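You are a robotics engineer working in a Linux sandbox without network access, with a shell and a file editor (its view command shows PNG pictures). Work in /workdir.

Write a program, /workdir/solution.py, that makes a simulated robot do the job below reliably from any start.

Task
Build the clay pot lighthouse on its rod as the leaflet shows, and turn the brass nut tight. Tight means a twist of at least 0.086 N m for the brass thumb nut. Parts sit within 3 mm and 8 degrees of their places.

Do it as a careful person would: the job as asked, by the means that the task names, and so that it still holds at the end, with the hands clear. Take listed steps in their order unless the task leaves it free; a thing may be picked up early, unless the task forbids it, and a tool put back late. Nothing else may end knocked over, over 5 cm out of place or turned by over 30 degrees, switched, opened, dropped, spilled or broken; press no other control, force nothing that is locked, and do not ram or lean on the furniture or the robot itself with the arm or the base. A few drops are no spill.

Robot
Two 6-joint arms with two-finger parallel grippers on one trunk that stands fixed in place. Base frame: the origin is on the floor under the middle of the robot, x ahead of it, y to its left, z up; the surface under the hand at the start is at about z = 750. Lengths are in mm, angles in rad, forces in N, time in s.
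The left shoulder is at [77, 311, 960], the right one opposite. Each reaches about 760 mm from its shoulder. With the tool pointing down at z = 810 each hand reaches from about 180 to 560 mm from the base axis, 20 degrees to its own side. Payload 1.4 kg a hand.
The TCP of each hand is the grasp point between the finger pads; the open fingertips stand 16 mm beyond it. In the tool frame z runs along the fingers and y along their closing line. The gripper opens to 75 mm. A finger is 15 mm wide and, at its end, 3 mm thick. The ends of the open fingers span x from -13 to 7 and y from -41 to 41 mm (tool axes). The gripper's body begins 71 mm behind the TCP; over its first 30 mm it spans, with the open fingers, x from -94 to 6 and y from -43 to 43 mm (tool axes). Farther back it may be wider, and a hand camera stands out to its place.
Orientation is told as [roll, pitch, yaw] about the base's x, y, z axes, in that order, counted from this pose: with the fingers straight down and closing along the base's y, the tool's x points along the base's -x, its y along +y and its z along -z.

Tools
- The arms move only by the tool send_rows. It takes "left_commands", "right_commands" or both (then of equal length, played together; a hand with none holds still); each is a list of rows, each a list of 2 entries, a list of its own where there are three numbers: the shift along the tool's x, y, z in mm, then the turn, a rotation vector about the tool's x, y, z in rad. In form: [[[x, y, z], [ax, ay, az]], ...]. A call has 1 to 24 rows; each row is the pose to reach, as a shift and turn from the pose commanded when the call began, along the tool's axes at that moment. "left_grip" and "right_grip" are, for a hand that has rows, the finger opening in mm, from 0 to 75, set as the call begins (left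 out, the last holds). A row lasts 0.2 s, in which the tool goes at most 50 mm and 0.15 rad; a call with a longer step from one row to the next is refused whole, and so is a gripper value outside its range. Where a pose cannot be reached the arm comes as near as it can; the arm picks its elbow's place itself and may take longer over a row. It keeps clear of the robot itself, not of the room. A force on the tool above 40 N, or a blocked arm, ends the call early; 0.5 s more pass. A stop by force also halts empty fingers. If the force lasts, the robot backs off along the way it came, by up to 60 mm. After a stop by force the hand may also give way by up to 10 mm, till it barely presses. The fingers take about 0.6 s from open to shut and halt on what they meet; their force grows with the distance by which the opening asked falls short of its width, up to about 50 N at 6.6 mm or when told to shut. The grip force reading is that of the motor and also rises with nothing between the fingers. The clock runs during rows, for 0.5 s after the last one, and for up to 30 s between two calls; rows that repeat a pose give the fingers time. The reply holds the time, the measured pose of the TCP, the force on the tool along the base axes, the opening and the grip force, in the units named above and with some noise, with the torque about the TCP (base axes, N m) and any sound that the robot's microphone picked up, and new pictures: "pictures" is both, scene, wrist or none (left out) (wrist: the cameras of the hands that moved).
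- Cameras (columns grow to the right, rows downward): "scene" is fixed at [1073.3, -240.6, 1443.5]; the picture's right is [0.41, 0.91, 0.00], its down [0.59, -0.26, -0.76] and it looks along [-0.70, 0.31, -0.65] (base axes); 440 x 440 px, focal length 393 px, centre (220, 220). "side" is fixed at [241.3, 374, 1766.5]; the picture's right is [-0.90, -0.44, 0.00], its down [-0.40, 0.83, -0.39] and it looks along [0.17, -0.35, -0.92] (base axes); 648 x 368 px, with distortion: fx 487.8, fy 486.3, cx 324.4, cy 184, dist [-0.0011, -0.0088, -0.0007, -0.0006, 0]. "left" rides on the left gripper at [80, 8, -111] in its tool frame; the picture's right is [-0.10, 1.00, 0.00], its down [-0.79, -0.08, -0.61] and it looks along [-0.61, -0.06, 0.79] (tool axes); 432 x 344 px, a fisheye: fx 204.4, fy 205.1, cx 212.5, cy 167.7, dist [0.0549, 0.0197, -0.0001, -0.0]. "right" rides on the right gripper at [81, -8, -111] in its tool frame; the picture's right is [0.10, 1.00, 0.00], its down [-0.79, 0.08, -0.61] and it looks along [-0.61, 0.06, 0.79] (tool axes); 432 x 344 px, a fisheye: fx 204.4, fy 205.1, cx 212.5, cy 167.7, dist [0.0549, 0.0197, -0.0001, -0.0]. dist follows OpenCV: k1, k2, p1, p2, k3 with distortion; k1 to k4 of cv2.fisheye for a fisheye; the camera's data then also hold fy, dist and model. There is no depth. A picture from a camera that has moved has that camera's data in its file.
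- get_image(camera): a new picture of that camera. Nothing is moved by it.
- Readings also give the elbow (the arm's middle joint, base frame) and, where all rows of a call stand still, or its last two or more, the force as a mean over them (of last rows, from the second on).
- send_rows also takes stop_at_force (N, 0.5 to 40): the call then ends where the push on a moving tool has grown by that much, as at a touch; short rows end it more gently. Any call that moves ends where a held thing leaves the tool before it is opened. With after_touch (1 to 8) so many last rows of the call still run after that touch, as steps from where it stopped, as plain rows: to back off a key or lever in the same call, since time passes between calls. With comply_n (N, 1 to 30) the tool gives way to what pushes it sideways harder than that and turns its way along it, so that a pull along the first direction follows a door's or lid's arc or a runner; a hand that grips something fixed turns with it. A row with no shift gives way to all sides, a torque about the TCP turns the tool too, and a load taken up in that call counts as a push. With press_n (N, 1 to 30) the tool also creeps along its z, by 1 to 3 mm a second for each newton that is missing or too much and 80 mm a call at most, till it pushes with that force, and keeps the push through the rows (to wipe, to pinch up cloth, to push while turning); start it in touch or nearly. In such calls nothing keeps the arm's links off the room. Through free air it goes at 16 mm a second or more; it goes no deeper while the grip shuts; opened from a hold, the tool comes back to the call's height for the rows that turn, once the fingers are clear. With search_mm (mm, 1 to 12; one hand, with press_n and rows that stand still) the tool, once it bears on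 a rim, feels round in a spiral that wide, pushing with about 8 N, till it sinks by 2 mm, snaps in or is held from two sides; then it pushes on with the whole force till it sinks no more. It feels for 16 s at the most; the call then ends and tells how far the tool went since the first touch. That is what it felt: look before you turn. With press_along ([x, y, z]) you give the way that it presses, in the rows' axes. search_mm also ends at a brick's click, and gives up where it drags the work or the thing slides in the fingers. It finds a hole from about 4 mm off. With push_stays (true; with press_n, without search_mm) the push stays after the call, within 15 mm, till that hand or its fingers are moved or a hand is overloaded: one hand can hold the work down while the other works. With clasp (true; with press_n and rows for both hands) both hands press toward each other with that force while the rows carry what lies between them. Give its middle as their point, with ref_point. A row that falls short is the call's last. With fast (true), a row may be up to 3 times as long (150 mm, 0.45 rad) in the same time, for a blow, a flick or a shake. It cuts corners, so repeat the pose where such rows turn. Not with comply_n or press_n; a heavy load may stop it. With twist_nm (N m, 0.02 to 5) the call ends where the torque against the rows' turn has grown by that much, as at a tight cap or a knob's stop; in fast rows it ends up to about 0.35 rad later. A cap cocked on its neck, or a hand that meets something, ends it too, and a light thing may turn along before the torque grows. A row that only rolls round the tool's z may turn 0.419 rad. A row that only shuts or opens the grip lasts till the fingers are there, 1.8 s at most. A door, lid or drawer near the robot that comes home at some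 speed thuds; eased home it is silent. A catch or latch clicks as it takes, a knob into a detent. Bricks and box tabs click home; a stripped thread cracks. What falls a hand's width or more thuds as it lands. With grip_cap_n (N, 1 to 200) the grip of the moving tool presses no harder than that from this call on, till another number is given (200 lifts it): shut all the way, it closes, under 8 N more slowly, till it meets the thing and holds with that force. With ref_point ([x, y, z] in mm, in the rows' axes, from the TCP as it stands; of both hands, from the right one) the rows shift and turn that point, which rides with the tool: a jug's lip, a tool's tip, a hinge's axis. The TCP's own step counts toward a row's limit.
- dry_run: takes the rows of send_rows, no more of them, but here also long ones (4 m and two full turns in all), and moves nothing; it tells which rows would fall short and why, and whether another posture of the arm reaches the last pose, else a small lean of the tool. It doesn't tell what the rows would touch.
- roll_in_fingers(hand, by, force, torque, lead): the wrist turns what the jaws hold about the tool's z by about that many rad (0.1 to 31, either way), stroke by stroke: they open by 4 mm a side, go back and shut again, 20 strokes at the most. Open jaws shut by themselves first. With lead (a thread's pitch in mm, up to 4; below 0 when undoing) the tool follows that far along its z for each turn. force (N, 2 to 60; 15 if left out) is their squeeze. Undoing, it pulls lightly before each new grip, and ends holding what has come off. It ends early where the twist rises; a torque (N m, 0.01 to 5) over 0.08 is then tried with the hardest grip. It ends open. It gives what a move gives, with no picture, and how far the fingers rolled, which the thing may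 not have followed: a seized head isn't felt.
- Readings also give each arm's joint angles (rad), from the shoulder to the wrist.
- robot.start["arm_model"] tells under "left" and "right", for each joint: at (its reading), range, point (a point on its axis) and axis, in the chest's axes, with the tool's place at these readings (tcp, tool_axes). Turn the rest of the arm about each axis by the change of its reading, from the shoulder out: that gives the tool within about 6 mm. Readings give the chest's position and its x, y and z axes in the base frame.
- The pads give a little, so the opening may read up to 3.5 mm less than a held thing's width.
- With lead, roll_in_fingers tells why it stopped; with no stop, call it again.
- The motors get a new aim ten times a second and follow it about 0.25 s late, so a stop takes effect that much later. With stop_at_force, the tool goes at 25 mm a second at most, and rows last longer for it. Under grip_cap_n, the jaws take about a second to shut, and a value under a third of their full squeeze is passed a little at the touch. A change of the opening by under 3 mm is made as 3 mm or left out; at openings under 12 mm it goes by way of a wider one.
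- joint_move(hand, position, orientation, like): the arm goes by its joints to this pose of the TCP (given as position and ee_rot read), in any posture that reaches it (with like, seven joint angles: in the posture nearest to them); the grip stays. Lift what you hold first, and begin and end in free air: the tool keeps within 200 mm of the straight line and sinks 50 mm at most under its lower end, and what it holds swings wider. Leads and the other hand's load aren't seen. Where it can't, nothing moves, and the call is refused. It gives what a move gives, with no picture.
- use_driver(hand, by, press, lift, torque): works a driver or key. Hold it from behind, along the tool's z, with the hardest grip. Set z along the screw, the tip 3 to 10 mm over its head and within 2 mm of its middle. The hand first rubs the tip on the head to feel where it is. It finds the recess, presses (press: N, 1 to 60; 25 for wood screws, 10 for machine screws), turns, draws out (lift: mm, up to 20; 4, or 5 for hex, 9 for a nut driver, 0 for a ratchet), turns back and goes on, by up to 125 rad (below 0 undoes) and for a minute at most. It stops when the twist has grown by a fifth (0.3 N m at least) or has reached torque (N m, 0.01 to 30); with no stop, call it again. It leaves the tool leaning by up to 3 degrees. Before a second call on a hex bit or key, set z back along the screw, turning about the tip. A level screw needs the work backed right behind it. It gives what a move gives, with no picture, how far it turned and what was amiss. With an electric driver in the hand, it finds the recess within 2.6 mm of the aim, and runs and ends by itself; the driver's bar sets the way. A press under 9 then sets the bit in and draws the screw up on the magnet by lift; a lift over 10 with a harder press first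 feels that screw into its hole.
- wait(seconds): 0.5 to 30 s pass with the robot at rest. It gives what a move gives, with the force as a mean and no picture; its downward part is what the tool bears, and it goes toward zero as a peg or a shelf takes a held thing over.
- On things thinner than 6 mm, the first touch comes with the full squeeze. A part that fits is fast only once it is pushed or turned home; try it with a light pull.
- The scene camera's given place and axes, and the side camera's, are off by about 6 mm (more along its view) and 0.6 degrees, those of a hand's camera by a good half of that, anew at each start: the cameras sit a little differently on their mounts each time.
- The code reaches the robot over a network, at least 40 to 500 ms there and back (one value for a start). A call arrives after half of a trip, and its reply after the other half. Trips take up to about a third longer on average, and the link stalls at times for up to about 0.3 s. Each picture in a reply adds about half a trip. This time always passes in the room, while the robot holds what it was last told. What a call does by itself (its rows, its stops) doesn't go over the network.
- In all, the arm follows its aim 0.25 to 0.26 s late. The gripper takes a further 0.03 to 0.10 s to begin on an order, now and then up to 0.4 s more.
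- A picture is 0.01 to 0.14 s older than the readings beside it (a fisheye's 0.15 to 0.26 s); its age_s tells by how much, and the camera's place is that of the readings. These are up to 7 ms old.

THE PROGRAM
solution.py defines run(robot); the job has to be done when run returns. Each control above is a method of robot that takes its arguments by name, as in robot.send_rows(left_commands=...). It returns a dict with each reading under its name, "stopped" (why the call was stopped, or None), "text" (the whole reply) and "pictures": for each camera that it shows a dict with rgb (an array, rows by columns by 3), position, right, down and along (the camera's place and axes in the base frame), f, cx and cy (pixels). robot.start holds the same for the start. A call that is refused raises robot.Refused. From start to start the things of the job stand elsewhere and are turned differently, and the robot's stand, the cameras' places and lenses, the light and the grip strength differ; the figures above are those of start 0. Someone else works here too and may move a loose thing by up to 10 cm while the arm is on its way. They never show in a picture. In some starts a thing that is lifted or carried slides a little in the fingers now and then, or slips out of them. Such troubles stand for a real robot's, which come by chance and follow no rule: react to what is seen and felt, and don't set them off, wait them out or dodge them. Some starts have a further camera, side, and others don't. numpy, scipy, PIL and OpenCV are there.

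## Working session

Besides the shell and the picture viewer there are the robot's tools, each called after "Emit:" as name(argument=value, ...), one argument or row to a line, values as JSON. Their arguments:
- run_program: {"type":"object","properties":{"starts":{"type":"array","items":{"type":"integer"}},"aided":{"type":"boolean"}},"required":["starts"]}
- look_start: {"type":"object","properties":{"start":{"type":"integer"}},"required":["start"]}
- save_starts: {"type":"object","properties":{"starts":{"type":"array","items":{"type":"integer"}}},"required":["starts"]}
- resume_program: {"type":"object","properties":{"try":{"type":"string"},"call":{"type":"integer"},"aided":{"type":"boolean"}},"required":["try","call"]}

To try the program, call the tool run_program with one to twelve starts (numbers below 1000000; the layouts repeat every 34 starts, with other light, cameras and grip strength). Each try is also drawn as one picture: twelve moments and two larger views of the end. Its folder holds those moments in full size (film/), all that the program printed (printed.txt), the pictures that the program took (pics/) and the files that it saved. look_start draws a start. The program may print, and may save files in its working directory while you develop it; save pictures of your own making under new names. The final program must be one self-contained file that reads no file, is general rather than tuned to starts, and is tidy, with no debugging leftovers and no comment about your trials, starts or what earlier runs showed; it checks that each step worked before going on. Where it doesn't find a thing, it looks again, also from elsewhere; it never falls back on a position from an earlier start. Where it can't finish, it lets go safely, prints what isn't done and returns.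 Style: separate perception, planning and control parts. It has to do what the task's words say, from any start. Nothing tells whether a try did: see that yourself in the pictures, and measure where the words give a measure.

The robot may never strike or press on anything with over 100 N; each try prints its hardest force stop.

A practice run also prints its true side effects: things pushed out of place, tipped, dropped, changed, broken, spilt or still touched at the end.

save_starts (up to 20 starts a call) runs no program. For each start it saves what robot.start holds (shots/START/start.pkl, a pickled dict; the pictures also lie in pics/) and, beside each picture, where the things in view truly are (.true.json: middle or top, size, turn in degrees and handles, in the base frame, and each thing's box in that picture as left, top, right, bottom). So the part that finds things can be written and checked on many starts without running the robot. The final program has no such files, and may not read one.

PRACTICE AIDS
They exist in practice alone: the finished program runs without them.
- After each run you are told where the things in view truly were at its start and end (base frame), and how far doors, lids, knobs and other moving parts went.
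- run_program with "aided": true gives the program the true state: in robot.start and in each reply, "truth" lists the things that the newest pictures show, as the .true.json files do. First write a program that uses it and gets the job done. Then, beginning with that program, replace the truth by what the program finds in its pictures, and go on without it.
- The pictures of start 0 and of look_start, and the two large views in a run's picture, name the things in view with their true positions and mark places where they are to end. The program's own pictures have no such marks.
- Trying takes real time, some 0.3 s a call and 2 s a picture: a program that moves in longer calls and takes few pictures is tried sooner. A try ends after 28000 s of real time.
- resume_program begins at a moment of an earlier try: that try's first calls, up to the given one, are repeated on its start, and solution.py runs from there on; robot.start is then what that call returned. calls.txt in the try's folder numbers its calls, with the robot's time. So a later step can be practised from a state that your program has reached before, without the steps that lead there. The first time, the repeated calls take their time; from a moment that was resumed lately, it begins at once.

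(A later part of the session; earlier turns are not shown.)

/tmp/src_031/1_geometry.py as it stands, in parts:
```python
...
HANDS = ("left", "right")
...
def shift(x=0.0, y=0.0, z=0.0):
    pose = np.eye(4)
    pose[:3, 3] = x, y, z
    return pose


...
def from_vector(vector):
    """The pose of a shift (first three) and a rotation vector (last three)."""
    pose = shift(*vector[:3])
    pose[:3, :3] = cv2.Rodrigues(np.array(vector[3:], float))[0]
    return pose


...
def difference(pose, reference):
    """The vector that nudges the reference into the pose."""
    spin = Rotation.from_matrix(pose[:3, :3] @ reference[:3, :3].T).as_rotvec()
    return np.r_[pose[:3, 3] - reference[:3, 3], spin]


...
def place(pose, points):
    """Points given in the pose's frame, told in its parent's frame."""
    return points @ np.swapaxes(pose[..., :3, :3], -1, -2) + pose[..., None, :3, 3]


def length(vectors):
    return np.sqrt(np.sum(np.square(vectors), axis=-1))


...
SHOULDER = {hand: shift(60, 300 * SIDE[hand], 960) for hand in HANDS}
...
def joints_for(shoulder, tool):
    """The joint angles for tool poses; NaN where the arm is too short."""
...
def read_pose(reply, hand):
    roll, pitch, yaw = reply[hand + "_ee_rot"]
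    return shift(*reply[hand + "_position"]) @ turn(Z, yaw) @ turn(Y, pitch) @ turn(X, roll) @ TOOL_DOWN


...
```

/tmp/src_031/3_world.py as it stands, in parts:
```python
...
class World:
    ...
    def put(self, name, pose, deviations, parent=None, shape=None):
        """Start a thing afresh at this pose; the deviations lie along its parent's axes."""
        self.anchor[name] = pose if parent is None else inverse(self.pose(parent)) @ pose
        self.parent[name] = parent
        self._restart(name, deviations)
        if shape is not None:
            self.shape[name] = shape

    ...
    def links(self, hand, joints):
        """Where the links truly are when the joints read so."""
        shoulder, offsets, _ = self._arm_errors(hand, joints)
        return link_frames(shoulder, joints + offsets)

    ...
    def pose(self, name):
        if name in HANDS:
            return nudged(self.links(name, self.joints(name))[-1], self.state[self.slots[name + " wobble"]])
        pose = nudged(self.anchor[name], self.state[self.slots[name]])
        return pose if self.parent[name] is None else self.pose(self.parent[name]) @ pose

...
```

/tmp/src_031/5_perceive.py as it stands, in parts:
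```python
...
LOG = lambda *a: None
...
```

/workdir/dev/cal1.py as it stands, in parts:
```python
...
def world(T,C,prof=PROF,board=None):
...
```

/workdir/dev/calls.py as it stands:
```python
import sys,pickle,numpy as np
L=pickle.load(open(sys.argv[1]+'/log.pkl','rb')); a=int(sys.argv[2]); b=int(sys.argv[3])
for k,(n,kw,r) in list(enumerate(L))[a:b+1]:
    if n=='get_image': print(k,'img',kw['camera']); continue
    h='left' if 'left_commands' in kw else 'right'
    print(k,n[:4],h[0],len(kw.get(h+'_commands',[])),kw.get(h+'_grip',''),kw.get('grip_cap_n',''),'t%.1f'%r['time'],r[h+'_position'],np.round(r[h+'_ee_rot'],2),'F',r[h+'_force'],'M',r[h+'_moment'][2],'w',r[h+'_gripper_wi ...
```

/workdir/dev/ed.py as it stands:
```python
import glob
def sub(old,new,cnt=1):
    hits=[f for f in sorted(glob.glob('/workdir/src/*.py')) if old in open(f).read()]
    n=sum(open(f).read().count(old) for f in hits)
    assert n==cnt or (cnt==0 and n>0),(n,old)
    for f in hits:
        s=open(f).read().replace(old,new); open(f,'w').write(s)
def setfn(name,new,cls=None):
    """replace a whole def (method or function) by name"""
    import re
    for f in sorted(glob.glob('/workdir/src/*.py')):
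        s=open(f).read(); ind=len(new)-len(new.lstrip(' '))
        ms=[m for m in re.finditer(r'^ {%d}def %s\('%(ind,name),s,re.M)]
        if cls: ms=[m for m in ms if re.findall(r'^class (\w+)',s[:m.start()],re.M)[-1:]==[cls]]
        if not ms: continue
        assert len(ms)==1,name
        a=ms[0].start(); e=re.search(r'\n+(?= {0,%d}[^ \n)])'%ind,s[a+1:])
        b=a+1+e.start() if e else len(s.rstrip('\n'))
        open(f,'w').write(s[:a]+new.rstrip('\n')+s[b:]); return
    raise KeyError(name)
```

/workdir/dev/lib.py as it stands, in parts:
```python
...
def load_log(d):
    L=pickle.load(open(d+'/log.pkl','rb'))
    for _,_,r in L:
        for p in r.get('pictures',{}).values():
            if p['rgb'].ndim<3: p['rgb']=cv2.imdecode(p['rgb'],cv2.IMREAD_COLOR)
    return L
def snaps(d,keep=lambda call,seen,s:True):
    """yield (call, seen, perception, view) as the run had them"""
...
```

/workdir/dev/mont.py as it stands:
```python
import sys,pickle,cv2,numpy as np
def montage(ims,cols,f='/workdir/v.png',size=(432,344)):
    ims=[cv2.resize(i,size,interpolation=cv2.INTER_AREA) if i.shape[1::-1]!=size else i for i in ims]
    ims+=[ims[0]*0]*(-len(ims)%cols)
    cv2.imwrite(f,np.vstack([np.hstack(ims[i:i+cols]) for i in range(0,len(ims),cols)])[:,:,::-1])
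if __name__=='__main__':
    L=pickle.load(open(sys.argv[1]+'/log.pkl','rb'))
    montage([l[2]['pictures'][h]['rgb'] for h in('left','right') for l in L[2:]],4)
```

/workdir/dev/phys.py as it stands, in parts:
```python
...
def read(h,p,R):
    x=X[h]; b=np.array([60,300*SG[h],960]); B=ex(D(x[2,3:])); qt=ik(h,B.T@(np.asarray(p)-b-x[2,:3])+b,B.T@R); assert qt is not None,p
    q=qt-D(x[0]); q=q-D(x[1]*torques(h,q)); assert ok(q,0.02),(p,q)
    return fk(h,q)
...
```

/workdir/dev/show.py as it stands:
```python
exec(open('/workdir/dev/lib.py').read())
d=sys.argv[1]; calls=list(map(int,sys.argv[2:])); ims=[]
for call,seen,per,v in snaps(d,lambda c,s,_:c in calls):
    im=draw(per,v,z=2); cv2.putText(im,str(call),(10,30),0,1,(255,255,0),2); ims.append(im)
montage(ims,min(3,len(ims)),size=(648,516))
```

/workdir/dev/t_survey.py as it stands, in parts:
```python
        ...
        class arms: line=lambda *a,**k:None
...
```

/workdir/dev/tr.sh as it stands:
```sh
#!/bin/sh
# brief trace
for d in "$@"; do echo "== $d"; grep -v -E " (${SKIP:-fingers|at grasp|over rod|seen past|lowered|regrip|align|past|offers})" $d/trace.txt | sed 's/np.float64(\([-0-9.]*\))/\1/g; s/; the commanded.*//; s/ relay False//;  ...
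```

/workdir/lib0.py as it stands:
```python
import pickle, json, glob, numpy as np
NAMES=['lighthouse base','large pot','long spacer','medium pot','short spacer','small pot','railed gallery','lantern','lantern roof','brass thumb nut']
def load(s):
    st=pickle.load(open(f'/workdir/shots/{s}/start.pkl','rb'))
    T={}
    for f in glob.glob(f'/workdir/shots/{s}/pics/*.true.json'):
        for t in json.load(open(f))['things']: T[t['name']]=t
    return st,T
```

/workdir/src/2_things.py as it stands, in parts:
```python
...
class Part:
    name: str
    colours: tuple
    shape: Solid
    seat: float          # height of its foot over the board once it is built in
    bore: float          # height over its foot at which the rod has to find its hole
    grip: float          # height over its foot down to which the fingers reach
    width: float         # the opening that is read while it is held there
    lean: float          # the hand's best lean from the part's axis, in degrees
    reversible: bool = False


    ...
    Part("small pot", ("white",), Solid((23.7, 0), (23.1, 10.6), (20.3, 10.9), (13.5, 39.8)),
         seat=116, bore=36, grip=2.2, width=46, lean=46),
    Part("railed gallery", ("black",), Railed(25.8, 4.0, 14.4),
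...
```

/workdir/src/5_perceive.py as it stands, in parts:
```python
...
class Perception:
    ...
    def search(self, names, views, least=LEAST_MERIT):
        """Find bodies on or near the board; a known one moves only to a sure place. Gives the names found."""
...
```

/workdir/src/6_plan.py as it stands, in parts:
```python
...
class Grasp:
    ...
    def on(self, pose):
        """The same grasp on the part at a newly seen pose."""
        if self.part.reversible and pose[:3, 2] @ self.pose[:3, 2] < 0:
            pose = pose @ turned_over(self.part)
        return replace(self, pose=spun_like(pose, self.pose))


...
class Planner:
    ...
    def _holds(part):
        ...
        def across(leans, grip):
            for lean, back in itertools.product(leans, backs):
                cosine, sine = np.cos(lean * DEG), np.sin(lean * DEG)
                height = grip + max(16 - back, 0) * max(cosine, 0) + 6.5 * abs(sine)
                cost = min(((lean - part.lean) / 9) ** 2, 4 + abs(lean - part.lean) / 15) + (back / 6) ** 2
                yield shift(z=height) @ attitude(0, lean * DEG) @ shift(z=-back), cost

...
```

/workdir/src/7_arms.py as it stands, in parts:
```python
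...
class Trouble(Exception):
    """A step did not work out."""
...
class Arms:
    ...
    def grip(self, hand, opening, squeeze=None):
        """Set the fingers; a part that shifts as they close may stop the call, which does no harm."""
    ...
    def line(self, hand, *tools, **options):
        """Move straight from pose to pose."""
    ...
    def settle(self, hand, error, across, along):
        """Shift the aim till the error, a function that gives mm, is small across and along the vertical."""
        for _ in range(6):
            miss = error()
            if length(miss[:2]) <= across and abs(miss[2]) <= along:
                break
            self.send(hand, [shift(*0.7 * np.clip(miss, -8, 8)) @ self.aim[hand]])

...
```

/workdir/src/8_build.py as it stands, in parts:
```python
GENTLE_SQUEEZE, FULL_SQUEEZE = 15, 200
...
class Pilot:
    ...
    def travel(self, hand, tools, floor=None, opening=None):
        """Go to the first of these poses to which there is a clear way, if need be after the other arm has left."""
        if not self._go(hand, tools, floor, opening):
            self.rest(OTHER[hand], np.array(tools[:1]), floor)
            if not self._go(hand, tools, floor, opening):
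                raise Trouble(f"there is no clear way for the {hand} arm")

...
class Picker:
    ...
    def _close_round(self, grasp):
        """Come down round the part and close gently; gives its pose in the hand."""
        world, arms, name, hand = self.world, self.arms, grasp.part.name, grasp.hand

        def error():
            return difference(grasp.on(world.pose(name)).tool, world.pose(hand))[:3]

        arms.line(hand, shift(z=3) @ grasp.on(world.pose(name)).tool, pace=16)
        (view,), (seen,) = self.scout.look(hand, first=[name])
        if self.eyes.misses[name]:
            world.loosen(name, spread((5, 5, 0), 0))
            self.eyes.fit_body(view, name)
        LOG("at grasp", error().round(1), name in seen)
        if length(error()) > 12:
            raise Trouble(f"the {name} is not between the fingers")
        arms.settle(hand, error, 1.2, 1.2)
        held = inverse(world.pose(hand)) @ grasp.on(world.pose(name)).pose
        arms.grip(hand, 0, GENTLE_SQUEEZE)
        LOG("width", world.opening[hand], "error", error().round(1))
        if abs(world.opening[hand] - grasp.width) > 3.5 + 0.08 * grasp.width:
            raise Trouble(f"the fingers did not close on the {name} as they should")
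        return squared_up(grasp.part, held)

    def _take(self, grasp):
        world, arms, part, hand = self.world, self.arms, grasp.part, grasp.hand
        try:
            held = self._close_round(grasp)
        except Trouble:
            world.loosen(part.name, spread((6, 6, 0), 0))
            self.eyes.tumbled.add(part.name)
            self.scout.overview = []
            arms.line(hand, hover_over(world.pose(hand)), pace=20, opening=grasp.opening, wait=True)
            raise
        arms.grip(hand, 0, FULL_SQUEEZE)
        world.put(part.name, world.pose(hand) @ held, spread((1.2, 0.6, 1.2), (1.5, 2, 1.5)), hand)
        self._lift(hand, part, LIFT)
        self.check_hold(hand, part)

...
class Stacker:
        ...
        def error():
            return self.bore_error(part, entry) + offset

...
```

View /workdir/v.png

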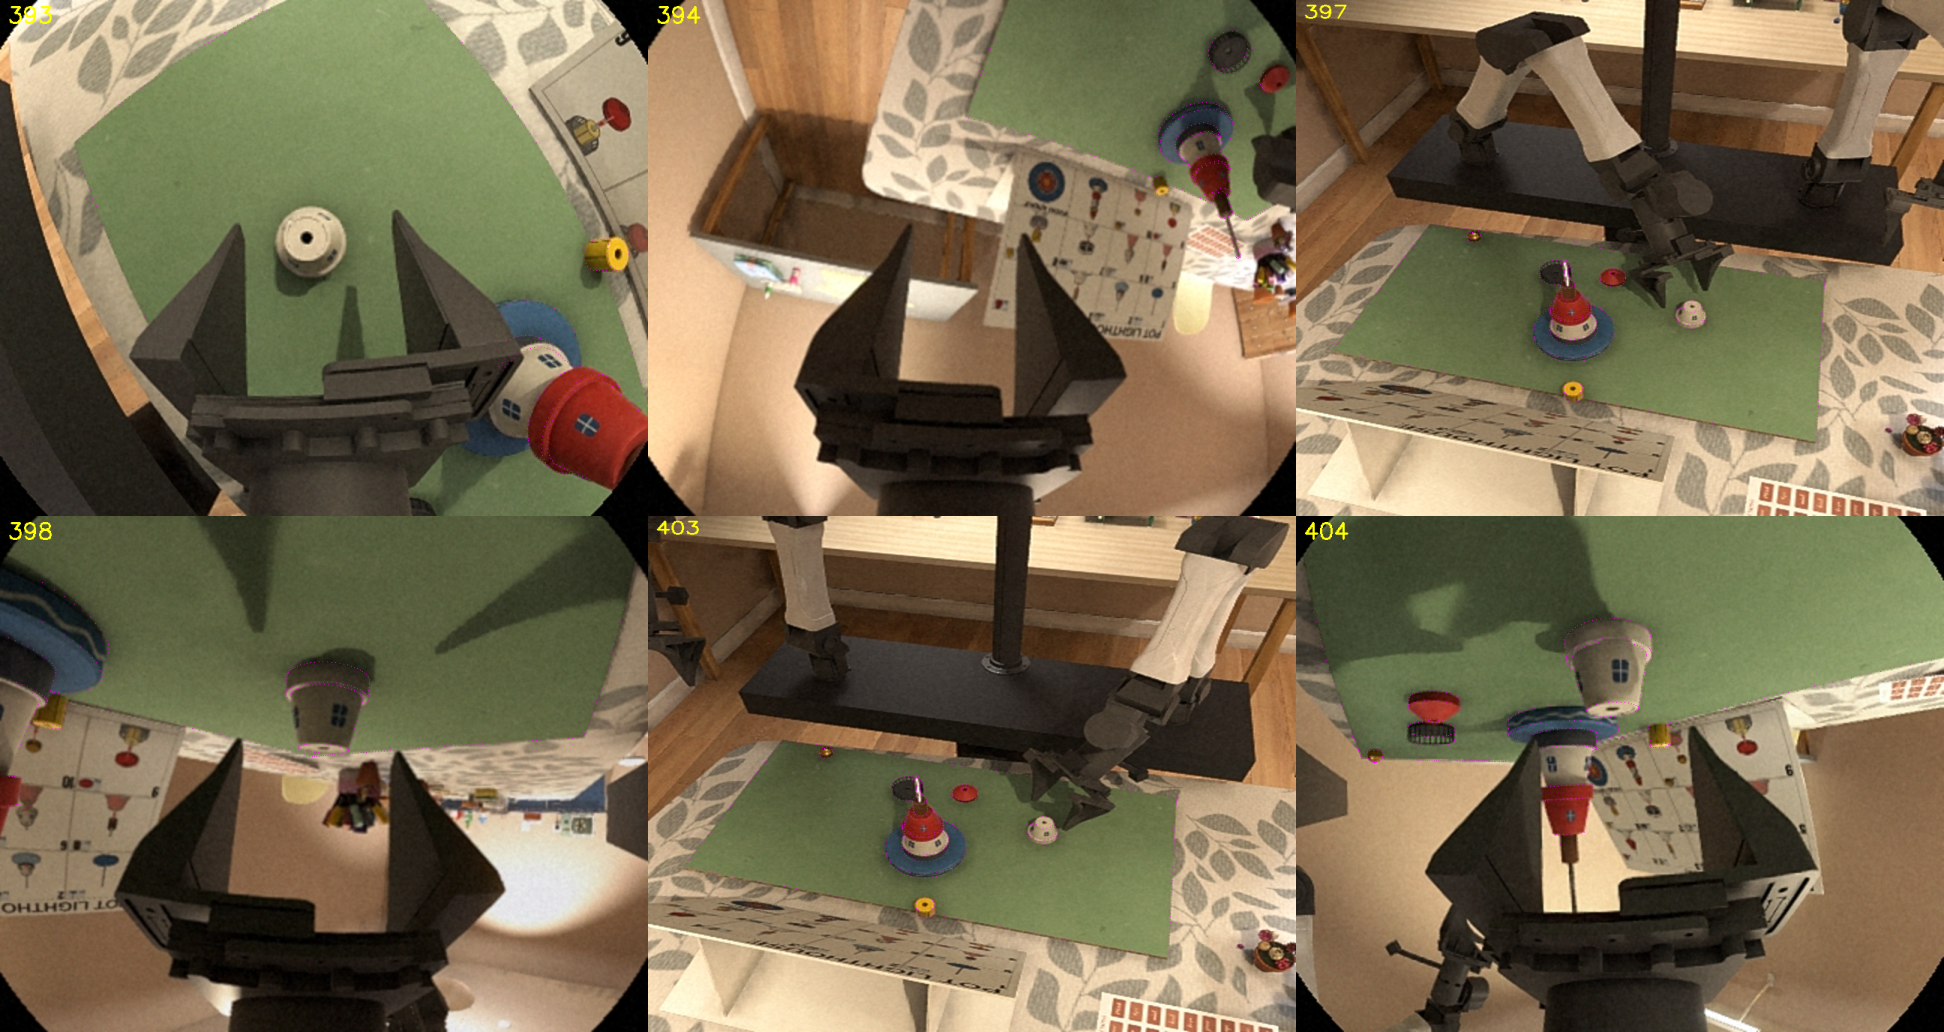

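```bash
cd /workdir && cat > /tmp/z.py <<'EOF'
exec(open('/workdir/dev/lib.py').read())
d='runs/033_start70'; L=load_log(d)
T=read_pose(L[399][2],'right'); T0=read_pose(L[341][2],'right')
for call,seen,per,v in snaps(d,lambda c,s,_:c in (60,150,281,338,340,348,357,365,374,394,398,440,582,591)):
    w=per.world; out=[]
    for t in (T,T0):
        P=w.links('right',joints_for(SHOULDER['right'],t))[-1]; out.append(P[:3,3].round(1))
    print(call,v.camera,out,'wob',w.state[w.slots['right wobble']][:3].round(1),'cam',w.state[w.slots['right camera']][:3].round(1),np.degrees(w.state[w.slots['right camera']][3:]).round(1), 'tip',place(w.links('right',joints_for(SHOULDER['right'],T))[-1],np.array([[6.5,38,16],[6.5,-38,16]]))[:,2].round(1))
print(L[399][1]); print(L[399][2]['text'])
EOF
python3 /tmp/z.py; grep -i -h "hardest" runs/033_*/*.txt | head; ls runs/033_start70
```

```text
60 right camera [array([324.6, 124.4, 779.7]), array([235.8, 102.9, 781.5])] wob [-0.1 -0.3 -0.1] cam [ 6.3 -0.7  5.4] [-0.2 -0.3 -0.2] tip [763.6 763.7]
281 right camera [array([326.6, 125.1, 778.3]), array([237.7, 103.1, 779. ])] wob [ 0.5  0.7 -0.2] cam [ 5.7 -1.7  5.6] [-0.3 -0.3 -0.5] tip [762.3 762.3]
338 right camera [array([326.9, 125.3, 777.9]), array([238.1, 103.5, 778.5])] wob [-1.   0.2 -0.4] cam [ 5.7 -1.6  5.4] [-0.3 -0.3 -0.4] tip [761.8 762. ]
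340 right camera [array([327. , 125.2, 777.8]), array([238.2, 103.3, 778.4])] wob [ 0.2 -0.5 -0.2] cam [ 5.8 -1.6  5.4] [-0.3 -0.3 -0.3] tip [761.7 761.9]
348 right camera [array([327. , 125.2, 777.7]), array([238.1, 103.3, 778.3])] wob [-0.2  0.4 -0.1] cam [ 5.7 -1.7  5.4] [-0.3 -0.3 -0.4] tip [761.7 761.8]
357 right camera [array([326.9, 125.3, 777.7]), array([238. , 103.3, 778.3])] wob [-0.3  1.   0.9] cam [ 5.7 -1.7  5.4] [-0.3 -0.3 -0.4] tip [761.7 761.8]
365 right camera [array([326.9, 125.3, 777.8]), array([238. , 103.2, 778.3])] wob [-0.4  0.9  1.3] cam [ 5.7 -1.6  5.4] [-0.2 -0.3 -0.4] tip [761.7 761.8]
374 right camera [array([327. , 125.1, 777.8]), array([238.1, 103.1, 778.4])] wob [ 0.8 -0.1 -0. ] cam [ 5.6 -1.7  5.5] [-0.3 -0.3 -0.5] tip [761.8 761.9]
394 right camera [array([327. , 125. , 777.8]), array([238.1, 103. , 778.4])] wob [-0.1  0.1 -0.4] cam [ 5.6 -1.7  5.5] [-0.2 -0.3 -0.4] tip [761.8 761.9]
398 right camera [array([327. , 125. , 777.8]), array([238.1, 102.9, 778.4])] wob [ 0.4 -0.3 -0.2] cam [ 5.6 -1.7  5.5] [-0.2 -0.3 -0.4] tip [761.7 761.8]
440 scene camera [array([327. , 125. , 777.8]), array([238.1, 102.9, 778.4])] wob [ 0. -0. -0.] cam [ 5.7 -1.7  5.5] [-0.2 -0.3 -0.4] tip [761.7 761.8]
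582 right camera [array([327. , 125.1, 777.7]), array([238.1, 103.1, 778.3])] wob [-0.6  0.6 -0.1] cam [ 5.6 -1.7  5.3] [-0.2 -0.3 -0.4] tip [761.6 761.7]
{'right_commands': [[[14.552531247826437, -1.3487150091383455, 13.83334648565824], [-0.0012682841655550176, 0.02663247728989978, 0.0022539455596484364]], [[16.14516271799937, -1.0040223188512414, 28.63442376128677], [-0.0006338462248995054, 0.00976859300216759, 0.0002140439444679569]], [[17.37862466627007, -0.7193919616507856, 40.47595942645097], [-0.0001261868898520768, -0.003731556336406939, -0.001456240076159125]], [[18.116584211657823, -0.6123118265094831, 46.38429851028741], [0.00015196301828101897, -0.010502964189891507, -0.0022954410600499026]]]}
time: 471.3
left_position: [360.2, 378.3, 1057.1]
left_ee_rot: [0.009, -0.508, -0.177]
left_force: [0.7, 0.0, 0.3]
left_moment: [0.03, -0.02, 0.01]
left_gripper_width: 74.9
left_finger_force: 0.1
left_joint angles: [-0.316, -0.093, 0.0, 1.634, 1.141, 1.347, -0.436]
left_elbow: [55.9, 298.7, 1223.1]
right_position: [330.2, 120.7, 771.2]
right_ee_rot: [0.028, -0.728, 0.754]
right_force: [0.3, 0.7, -0.3]
right_moment: [-0.01, -0.01, -0.05]
right_gripper_width: 73.7
right_finger_force: 0.1
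right_joint angles: [1.033, 0.726, 0.0, 1.862, -0.161, 1.728, 0.211]
right_elbow: [160.2, -132.1, 1156.8]
right joints allow a turn about the tool's z of: [1.745, -2.269]
chest position: [0.1, 0.2, 959.9]
chest axes: [[1.0, 0.0, 0.0], [0.0, 1.0, 0.0], [0.0, 0.0, 1.0]]
stops so far: 2, the hardest at 40 N
stopped in row 4 (right hand): the force on the tool passed its limit at 40 N (the readings are from after the stop); the commanded pose is now the measured one
calls.txt
film
film.png
log.pkl
pics
printed.txt
snaps.pkl
solution.py
trace.txt
```

```bash
cd /workdir && cat > /tmp/z2.py <<'EOF'
exec(open('/workdir/dev/lib.py').read())
import re
for d in sorted(glob.glob('runs/03[0-3]*')):
    e=[np.array(m[1].split(),float) for l in open(d+'/trace.txt') if (m:=re.search(r'at grasp \[(.*)\]',l))]
    L=pickle.load(open(d+'/log.pkl','rb')); aim={h:read_pose(L[0][2],h) for h in HANDS}; lag={h:[] for h in HANDS}
    for i,(n,k,r) in enumerate(L):
        if n!='send_rows': continue
        h='left' if 'left_commands' in k else 'right'; aim[h]=aim[h]@from_vector(np.ravel(k[h+'_commands'][-1]))
        if r['stopped']: aim={x:read_pose(r,x) for x in HANDS}
        elif 'out of reach' in r['text']: aim[h]=read_pose(r,h)
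        elif len(k[h+'_commands'])>8 and len(k[h+'_commands'])<24 and abs(r[h+'_force'][2])<4: lag[h].append(np.r_[np.degrees(joints_for(SHOULDER[h],read_pose(r,h))-joints_for(SHOULDER[h],aim[h])),(read_pose(r,h)-aim[h])[2,3]])
    print(d[5:],'z err',np.array(e)[:,2] if e else '')
    for h in HANDS:
        if lag[h]: a=np.array(lag[h]); print('     ',h,len(a),np.nanpercentile(a,5,0).round(1),np.nanpercentile(a,95,0).round(1))
EOF
python3 /tmp/z2.py
```

```text
Traceback (most recent call last):
  File "/tmp/z2.py", line 4, in <module>
    e=[np.array(m[1].split(),float) for l in open(d+'/trace.txt') if (m:=re.search(r'at grasp \[(.*)\]',l))]
                                             ~~~~^^^^^^^^^^^^^^^^
FileNotFoundError: [Errno 2] No such file or directory: 'runs/030_start10/trace.txt'
```

```bash
cd /workdir && sed -i "s/03\[0-3\]/03[1-3]/" /tmp/z2.py && python3 /tmp/z2.py
```

```text
031_start1 z err [-4.]
      left 4 [-0.  -1.  -0.4 -0.8 -0.2 -0.3 -2.2] [0.2 0.6 1.  0.6 0.2 0.5 4.5]
      right 6 [-0.1 -0.2 -0.4 -0.3 -0.3 -0.4 -0.8] [0.3 0.5 0.1 0.4 0.2 0.3 1.2]
031_start14 z err [-3.4 -2.8 -3.9 -3.5 -3.7]
      left 9 [-0.3 -0.4 -0.4 -0.2 -0.4 -0.5 -1. ] [0.2 0.5 0.2 0.7 0.6 0.4 3.7]
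      right 14 [-0.3 -0.9 -0.7 -0.7 -0.3 -0.4 -3.4] [0.3 0.6 0.9 0.5 0.4 0.3 3. ]
031_start17 z err [-4.8 -3.4 -2.8 -5.5 -4.5]
      left 11 [-0.3 -0.8 -0.8 -0.5 -0.6 -0.5 -4.7] [0.4 0.5 0.7 0.6 0.5 0.3 3.1]
      right 14 [-0.3 -0.8 -0.4 -0.6 -0.4 -0.4 -3.2] [0.3 0.4 1.2 0.6 0.6 0.2 2.2]
031_start24 z err [-2.8 -1.8]
      left 14 [-0.8 -0.2 -1.  -1.  -0.6 -0.3 -4.3] [ 0.4  1.6  0.6  0.2  0.7  0.7 -0. ]
      right 17 [-0.3 -0.7 -1.2 -0.7 -0.3 -0.5 -2.1] [0.5 0.7 0.9 0.9 0.3 0.4 3. ]
032_start1 z err [-2.1 -0.6 -2.2 -1.8 -1.6 -1.4 -2.  -1.6 -2.5]
      left 56 [-0.3 -0.4 -0.8 -0.3 -0.4 -0.5 -2.2] [0.3 0.4 0.4 0.9 0.5 0.5 3.6]
      right 23 [-0.2 -0.4 -0.7 -0.1 -0.5 -0.3 -3.7] [0.4 0.7 0.5 0.7 0.4 0.5 4. ]
032_start13 z err [-1.  -4.7 -0.3 -2.9 -2.1 -2.6 -1.6 -2.  -2. ]
      left 57 [-0.4 -0.8 -0.4 -0.9 -0.3 -0.4 -1.7] [0.2 0.2 1.1 0.8 0.5 0.3 2.9]
      right 10 [-0.4 -0.2 -0.5 -0.3 -0.5 -0.2 -3.6] [0.4 0.5 0.4 1.1 0.5 0.3 2.3]
032_start24 z err [-3.1 -3.1 -1.6 -1.3 -7.7 -5.5 -1.4 -1.7 -3.3 -1.2]
      left 114 [-0.5 -1.  -0.7 -0.7 -0.3 -0.6 -3.2] [0.3 0.6 1.2 0.8 0.5 0.4 3.7]
      right 146 [-0.5 -1.2 -0.4 -1.9 -0.4 -0.5 -5.6] [0.9 0.5 2.4 0.1 0.5 1.  2.7]
032_start3 z err [-4.3 -4.3 -3.5 -2.  -2.  -3.9 -4.3 -4.9 -2.5]
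      left 62 [-0.2 -0.9 -1.1 -1.  -0.5 -0.6 -2.8] [0.3 0.6 1.  1.  0.4 0.4 5.1]
      right 18 [-0.2 -0.8 -0.4 -0.7 -0.6 -0.4 -3.4] [0.4 0.5 1.5 0.5 0.5 0.3 3.6]
033_start70 z err [ 1.  -0.8 -2.4 -2.5 -3.6 -7.6 -1.3 -1.6 -2.8 -3.2 -2.6 -1.2 -1.5]
      left 30 [-0.6 -0.7 -0.6 -0.4 -0.5 -0.5 -2.7] [0.4 0.5 0.5 1.  0.6 0.5 3.8]
      right 67 [-0.2 -0.8 -0.7 -0.7 -0.6 -0.3 -5.2] [0.4 0.2 1.2 1.1 0.6 0.7 4. ]
033_start74 z err [-1.6 -2.8 -2.8 -1.8 -6.8 -4.6 -2.2 -6.9 -3.9 -2. ]
      left 18 [-0.5 -0.4 -0.5 -0.5 -0.3 -0.3 -2.7] [0.2 0.5 0.5 0.7 0.4 0.4 3.3]
      right 62 [-0.7 -0.9 -0.8 -1.  -0.3 -1.  -0.9] [0.1 0.2 0.6 0.9 0.6 0.2 4.3]
033_start76 z err [-2.4 -1.1 -1.8 -3.6 -2.1 -2.1]
      left 16 [-0.3 -0.7 -0.6 -0.8 -0.4 -0.2 -3.9] [0.5 0.7 0.5 0.9 0.5 0.8 3.7]
      right 10 [-0.5 -0.9 -0.4 -0.8 -0.6 -0.4 -4.3] [0.6 0.3 1.2 0.6 0.5 0.5 3.7]
033_start80 z err [-0.1 -2.8 -2.1 -0.3]
      left 25 [-0.3 -0.8 -0.4 -1.3 -0.4 -0.5 -3.8] [0.5 0.7 0.4 0.7 0.4 0.5 2.3]
      right 10 [-0.5 -0.5 -0.5 -0.6 -0.3 -0.7 -2.8] [0.3 0.3 0.7 0.4 0.6 0.3 3.6]
033_start83 z err [-2.5]
      left 6 [-0.2 -0.3 -0.3 -0.  -0.5 -0.2 -1.6] [0.3 0.1 0.5 0.5 0.5 0.4 3.7]
      right 4 [-0.3 -0.1 -0.5 -0.6 -0.4 -0.3 -2.3] [0.5 0.2 0.5 0.2 0.2 0.2 1.6]
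033_start86 z err [-3.8 -2.7 -2.7 -2.2 -3.4 -2.5 -2.6 -2.2 -2.  -5.3 -2.8]
      left 20 [-0.3 -0.8 -0.5 -0.7 -0.4 -0.2 -2.2] [0.1 0.4 0.6 0.7 0.3 0.3 3.6]
      right 63 [-0.3 -0.8 -1.2 -0.8 -0.5 -0.4 -3.2] [0.3 0.7 0.7 1.  0.4 0.5 5.7]
033_start87 z err [ -2.2  -2.8  -3.   -2.1 -11.2 -16.7  -5.3  -1.5  -2.4  -0.9  -2.4  -3.3  -1.1  -2.5]
      left 57 [-0.2 -0.7 -1.  -0.9 -0.4 -0.5 -4.4] [0.2 0.8 0.8 1.  0.3 0.4 5.3]
      right 22 [-0.2 -0.9 -0.6 -0.7 -0.3 -0.4 -0.9] [0.4 0.4 1.2 0.7 0.3 0.4 4.8]
033_start89 z err [-0.1 -1.3 -2.1 -2.1 -3.9 -3.2 -1.5 -1.4 -2.9 -0.8 -2.4]
      left 21 [-0.8 -0.6 -0.5 -1.1 -0.6 -0.5 -4.9] [0.4 0.7 1.  0.5 0.4 0.5 3.3]
      right 57 [-0.2 -0.5 -0.6 -0.8 -0.4 -0.4 -3.4] [0.4 0.4 0.6 0.8 0.6 0.5 3.4]
```

```bash
cd /workdir && cat > /tmp/e4.py <<'EOF'
import sys; sys.path.insert(0,'/workdir/dev')
from ed import *
sub('''    reversible: bool = False
''','''    back: float = 0.0    # how far the fingers best stay back, so that their tips meet a narrow rim at its widest
    reversible: bool = False
''')
sub('grip=2.2, width=46, lean=46)','grip=2.2, width=46, lean=46, back=4)')
sub('4 + abs(lean - part.lean) / 15) + (back / 6) ** 2','4 + abs(lean - part.lean) / 15) + ((back - part.back) / 6) ** 2')
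sub('''        arms.line(hand, shift(z=3) @ grasp.on(world.pose(name)).tool, pace=16)''','''        arms.line(hand, shift(z=6) @ grasp.on(world.pose(name)).tool, pace=14)''')
sub('''        if length(error()) > 12:''','''        if length(error() + (0, 0, 6)) > 11:''')
sub('''        arms.grip(hand, 0, GENTLE_SQUEEZE)
        LOG("width", world.opening[hand], "error", error().round(1))
        if abs(world.opening[hand] - grasp.width) > 3.5 + 0.08 * grasp.width:
            raise Trouble(f"the fingers did not close on the {name} as they should")
''','''        for squeeze in (GENTLE_SQUEEZE, FULL_SQUEEZE):
            arms.grip(hand, 0, squeeze)
            if squeeze < 100: LOG("width", world.opening[hand], "error", error().round(1))
            if abs(world.opening[hand] - grasp.width) > 3.5 + 0.08 * grasp.width:
                raise Trouble(f"the fingers did not close on the {name} as they should")
''')
sub('''        arms.grip(hand, 0, FULL_SQUEEZE)
        world.put(part.name, world.pose(hand) @ held''','''        world.put(part.name, world.pose(hand) @ held''')
sub('''        """Come down round the part and close gently; gives its pose in the hand."""''','''        """Come down round the part and close, gently at first; gives its pose in the hand."""''')
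sub('''            if length(miss[:2]) <= across and abs(miss[2]) <= along:
                break
''','''            blocked = travel(difference(self.aim[hand], self.world.reading[hand])) > 18
            if blocked or length(miss[:2]) <= across and abs(miss[2]) <= along:
                break
''')
EOF
python3 /tmp/e4.py; cat > /tmp/z3.py <<'EOF'
exec(open('/workdir/dev/lib.py').read())
a=[]
for d in sorted(glob.glob('runs/03[2-3]*')):
    L=pickle.load(open(d+'/log.pkl','rb')); aim={h:read_pose(L[0][2],h) for h in HANDS}
    for i,(n,k,r) in enumerate(L):
        if n!='send_rows': continue
        h='left' if 'left_commands' in k else 'right'; aim[h]=aim[h]@from_vector(np.ravel(k[h+'_commands'][-1]))
        if r['stopped']: aim={x:read_pose(r,x) for x in HANDS}
        elif 'out of reach' in r['text']: aim[h]=read_pose(r,h)
        elif len(k[h+'_commands'])==1 and h+'_grip' not in k: e=difference(aim[h],read_pose(r,h)); a.append((travel(e),length(e[:3]),length(np.array(r[h+'_force']))))
a=np.array(a)
for lo,hi in((0,2),(2,3),(3,4),(4,6),(6,9),(9,14),(14,50)):
    s=(a[:,2]>=lo)&(a[:,2]<hi); print(lo,hi,s.sum(),np.percentile(a[s,0],[5,50,95,100]).round(1),np.percentile(a[s,1],[5,50,95,100]).round(1))
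EOF
python3 /tmp/z3.py; W=170 SKIP='over rod|seen past|lowered|regrip|align|past|twist' sh dev/tr.sh runs/033_start86 | sed -n '/grasp brass/,$p' | head -24;  W=170 SKIP='over rod|seen past|lowered|regrip|align|past|twist' sh dev/tr.sh runs/033_start87 | sed -n '/grasp short/,$p' | head -60
```

```text
0 2 979 [ 2.   4.3  9.3 18.1] [ 1.   2.8  6.2 12.8]
2 3 121 [ 2.4  5.5 17.  41.9] [ 1.1  3.5 12.  24.6]
3 4 42 [ 2.6  5.8 41.8 56.2] [ 1.2  4.  27.7 34.6]
4 6 36 [ 4.7 24.1 87.2 95.7] [ 3.6 17.3 51.  56. ]
6 9 25 [ 17.8  88.8 127.6 143. ] [16.  54.1 76.7 86.5]
9 14 29 [ 10.4 116.4 159.5 164.1] [ 5.9 70.3 95.5 97.5]
14 50 24 [ 31.7 183.3 206.6 208.3] [ 29.7 108.7 121.1 122. ]
313/406 grasp brass thumb nut left lean 144 cost 29.9 open 50 relay True at [627. 58. 776.] z [ 0.6 0.1 -0.8]
316/416 confirm brass thumb nut merit 0.77 near 0.86 axis [ 0.87 0.2 -0.45] was [ 0.93 0.21 -0.31] off [-2.5 -0.5 -0.5]
318/418 at grasp [14.3 -0. -5.3] False
319/420 TROUBLE the brass thumb nut is not between the fingers
327/444 offers [('brass thu', [0.07, 0.02, 0.81, 0.42, 0.77, 0.39, 0.08, 0.05])]
327/444 found {'brass thumb nut': [[0.0, -0.0, 1.0], [636.1, 58.9, 759.2]]}
327/444 TROUBLE no hand can take the brass thumb nut where it is
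327/444 grasp brass thumb nut right lean 48 cost 4.4 open 50 at [631. 56. 777.] z [ 0.6 0.4 -0.7]
330/451 confirm brass thumb nut merit 0.76 near 0.70 axis [-0. 0. 1.] was [ 0. -0. 1.] off [ 0.1 -0.1 -0.4]
332/454 at grasp [-0.9 0.8 -2.8] True
337/460 width 22.2 error [-0.2 -0.5 0.7]
349/476 nut down [-0.5 -1.3 -2.6] first turn 19.0
354/480 seat [-0.7 0.3 8.2] [0.5 1.2] base [ 546.1 -177.1]
354/480 sweep right [ 75. -45.]
477/745 free [[-0.01, 0.03, -0.01, 0.02], [0.04, 0.07, 0.07, 0.01]]
513/804 real 1994 cpu 59
137/192 grasp short spacer right lean 112 cost 26.4 open 35 at [ 604. -280. 767.] z [ 0.4 0. -0.9]
140/198 confirm short spacer merit 0.99 near 1.07 axis [ 1. 0. -0.02] was [ 1. 0.01 -0.02] off [ 1.7 0.4 -1.6]
142/200 at grasp [ -4.5 0.1 -11.2] True
143/202 TROUBLE the short spacer is not between the fingers
143/202 grasp short spacer right lean 112 cost 35.8 open 35 at [ 603. -276. 769.] z [ 0.4 -0.3 -0.9]
146/224 confirm short spacer merit 0.98 near 1.08 axis [ 1. 0.01 -0.01] was [ 1. 0.01 -0.02] off [ 1.8 -0.2 -1.8]
148/226 at grasp [ -7.1 -5.7 -16.7] True
149/228 TROUBLE the short spacer is not between the fingers
149/228 grasp short spacer right lean 112 cost 37.0 open 35 at [ 604. -283. 769.] z [ 0.4 0.4 -0.9]
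152/252 confirm short spacer merit 1.03 near 1.07 axis [ 1. 0.02 -0.01] was [ 1. 0.01 -0.02] off [ 3.2 1.4 -3. ]
154/254 at grasp [ 1.2 2.7 -5.3] True
161/262 width 17.9 error [-5.6 2. -0.9]
233/332 seat [-0.3 -0.4 -1.3] [0.6 0.5] base [557.7 258.9]
233/332 grasp small pot left lean 48 cost 1.5 open 74 at [293. 251. 777.] z [ 0.3 -0.7 -0.7]
236/336 confirm small pot merit 1.12 near 1.12 axis [ 0. -0. 1.] was [0. 0. 1.] off [ 0.8 -2.5 -0.4]
238/338 at grasp [-0.3 -1.4 -1.5] True
242/344 width 44.8 error [0.3 0. 0.5]
265/376 seat [0.2 0.2 0.3] [-0.1 -0.4] base [558. 258.9]
265/376 grasp railed gallery left lean 52 cost 4.5 open 75 at [ 365. -314. 778.] z [ 0.2 -0.8 -0.6]
269/386 confirm railed gallery merit 1.01 near 1.01 axis [0. 0. 1.] was [-0. 0. 1.] off [ 0.1 -1. -1.4]
271/389 at grasp [-0.6 -0.6 -2.4] True
273/393 width 50.7 error [-0.4 0.4 2.1]
302/425 seat [ 0. -0.3 1.7] [-0.6 0.1] base [558.3 259.4]
302/425 grasp lantern left lean 40 cost 0.1 open 52 at [325. 184. 787.] z [ 0.5 -0.4 -0.8]
306/434 confirm lantern merit 1.24 near 1.26 axis [-0. 0. 1.] was [-0. 0. 1.] off [-0.1 0.3 -0.5]
308/437 at grasp [ 1.4 -0.2 -0.9] True
310/441 width 25.2 error [ 0.4 -0.2 0.8]
333/467 seat [-0. -0.9 0. ] [-1.6 0.7] base [557.7 259.5]
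333/467 grasp lantern roof left lean 36 cost 0.1 open 68 at [310. 7. 779.] z [ 0.4 -0.5 -0.8]
337/477 confirm lantern roof merit 1.24 near 1.31 axis [-0. 0. 1.] was [0. 0. 1.] off [ 0.1 -0.4 -0.8]
339/480 at grasp [-0.1 0.8 -2.4] True
343/486 width 40.9 error [ 0.6 -0.2 0.7]
346/490 TROUBLE the left arm stopped: stopped in row 6 (left hand): the held thing left the tool
353/494 offers [('lantern r', [0.05, 1.27])]
353/494 found {'lantern roof': [[0.0, 0.0, 1.0], [420.3, 15.5, 759.0]]}
353/494 grasp lantern roof left lean 36 cost 0.2 open 68 at [420. 15. 778.] z [ 0.5 -0.4 -0.8]
356/498 confirm lantern roof merit 1.29 near 1.28 axis [-0. -0. 1.] was [0. 0. 1.] off [ 0.1 -0.2 -0.2]
358/501 at grasp [ 0.6 0.2 -3.3] True
360/505 width 40.3 error [-2.5 1.4 -1.2]
363/512 TROUBLE the left arm stopped: stopped in row 12 (left hand): the held thing left the tool
370/515 offers [('lantern r', [0.08, 1.02])]
370/515 found {'lantern roof': [[0.0, 0.0, 1.0], [471.2, 478.5, 750.0]]}
370/515 grasp lantern roof left lean 36 cost 0.3 open 68 at [471. 478. 769.] z [ 0.6 -0. -0.8]
373/520 confirm lantern roof merit 1.23 near 1.23 axis [0. 0. 1.] was [-0. 0. 1.] off [-0.1 -0.1 -0.1]
375/523 at grasp [ 1.5 -1.8 -1.1] True
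379/529 width 40.9 error [-1.4 0.5 0.3]
400/552 seat [ 0.1 -0.2 0.7] [-1.1 0.3] base [558.4 259.7]
400/552 grasp brass thumb nut left lean 40 cost 1.5 open 50 at [ 280. -183. 780.] z [ 0.2 -0.6 -0.8]
404/562 confirm brass thumb nut merit 1.03 near 1.03 axis [-0. -0. 1.] was [-0. -0. 1.] off [ 1.5 -3.8 -2.4]
406/564 at grasp [-0.4 -0.1 -2.5] True
410/570 width 22.1 error [0.3 0.6 1. ]
423/588 nut down [-1.6 0.2 -3.1] first turn 69.0
428/594 seat [ 0.3 -1. 7.3] [ 0.2 -1.7] base [557.2 259.1]
428/594 sweep left [ 60. -68.]
537/853 free [[0.05, 0.0, 0.04, 0.03], [-0.02, -0.0, 0.04, -0.01]]
559/892 real 2121 cpu 77
```

```bash
cd /workdir && python3 dev/calls.py runs/033_start87 138 162 | cut -c1-200; python3 dev/show.py runs/033_start87 139 140 142 146 148 154; cp v.png /tmp/a.png; python3 dev/show.py runs/033_start86 316 318 330; python3 -c "
import cv2,numpy as np
cv2.imwrite('/workdir/v.png',np.vstack([cv2.imread('/tmp/a.png'),cv2.imread('/workdir/v.png')]))"
```

```text
138 send r 15 34.6  t197.6 [598.1, -280.4, 826.3] [ 0.01 -0.43  0.04] F [-2.3, -0.2, -1.1] M 0.0 w 35.0 0.0  
139 img scene
140 img right
141 send r 5   t200.2 [613.0, -278.7, 784.0] [ 0.01 -0.46  0.04] F [0.9, -0.1, 2.7] M 0.03 w 35.0 0.1  
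142 img right
143 send r 5 34.6  t202.3 [603.2, -279.2, 835.8] [ 0.01 -0.44  0.04] F [-1.1, 0.6, 0.0] M 0.01 w 35.0 0.2  
144 send r 4 34.6  t223.5 [596.2, -266.6, 828.8] [-0.42 -0.39  0.19] F [-0.8, -0.1, 0.9] M 0.0 w 35.0 0.0  
145 img scene
146 img right
147 send r 5   t226.1 [613.4, -268.0, 791.2] [-0.42 -0.43  0.19] F [-3.9, 0.1, 4.4] M 0.17 w 35.0 0.0  
148 img right
149 send r 5 34.6  t228.2 [603.7, -259.8, 843.3] [-0.41 -0.42  0.19] F [-1.4, 0.0, -0.6] M 0.01 w 35.0 0.2  
150 send r 9 34.6  t251.6 [600.9, -293.4, 827.7] [ 0.42 -0.41 -0.12] F [0.5, -0.1, -0.5] M -0.03 w 35.0 0.0  
151 img scene
152 img right
153 send r 5   t254.2 [605.7, -286.3, 777.7] [ 0.42 -0.41 -0.12] F [-1.6, -1.3, 1.5] M -0.02 w 35.0 0.0  
154 img right
155 send r 1   t255.5 [605.7, -286.2, 777.5] [ 0.42 -0.41 -0.12] F [-3.4, -0.8, 2.6] M 0.0 w 35.0 0.0  
156 send r 1   t256.5 [606.0, -285.9, 777.2] [ 0.43 -0.41 -0.12] F [-2.6, -1.7, 4.8] M -0.03 w 35.0 0.1  
157 send r 1   t257.4 [606.3, -285.6, 776.8] [ 0.43 -0.4  -0.13] F [-5.4, -2.4, 5.8] M -0.02 w 35.0 0.0  
158 send r 1   t258.3 [606.4, -285.4, 776.4] [ 0.43 -0.4  -0.13] F [-4.9, -2.0, 7.3] M -0.02 w 35.0 0.1  
159 send r 1   t259.2 [606.5, -285.4, 776.3] [ 0.42 -0.4  -0.13] F [-4.6, -3.1, 8.4] M -0.03 w 35.0 0.0  
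160 send r 1   t260.2 [606.6, -285.5, 776.3] [ 0.43 -0.4  -0.13] F [-4.8, -2.6, 8.5] M -0.03 w 35.0 0.0  
161 send r 1 0 15 t262.3 [612.4, -285.8, 774.0] [ 0.42 -0.42 -0.13] F [-1.8, -1.6, 6.2] M -0.02 w 17.9 15.1  
162 send r 1 0 200 t263.7 [612.5, -285.7, 774.0] [ 0.42 -0.42 -0.13] F [-2.0, -1.6, 5.0] M 0.01 w 17.4 57.2  
```

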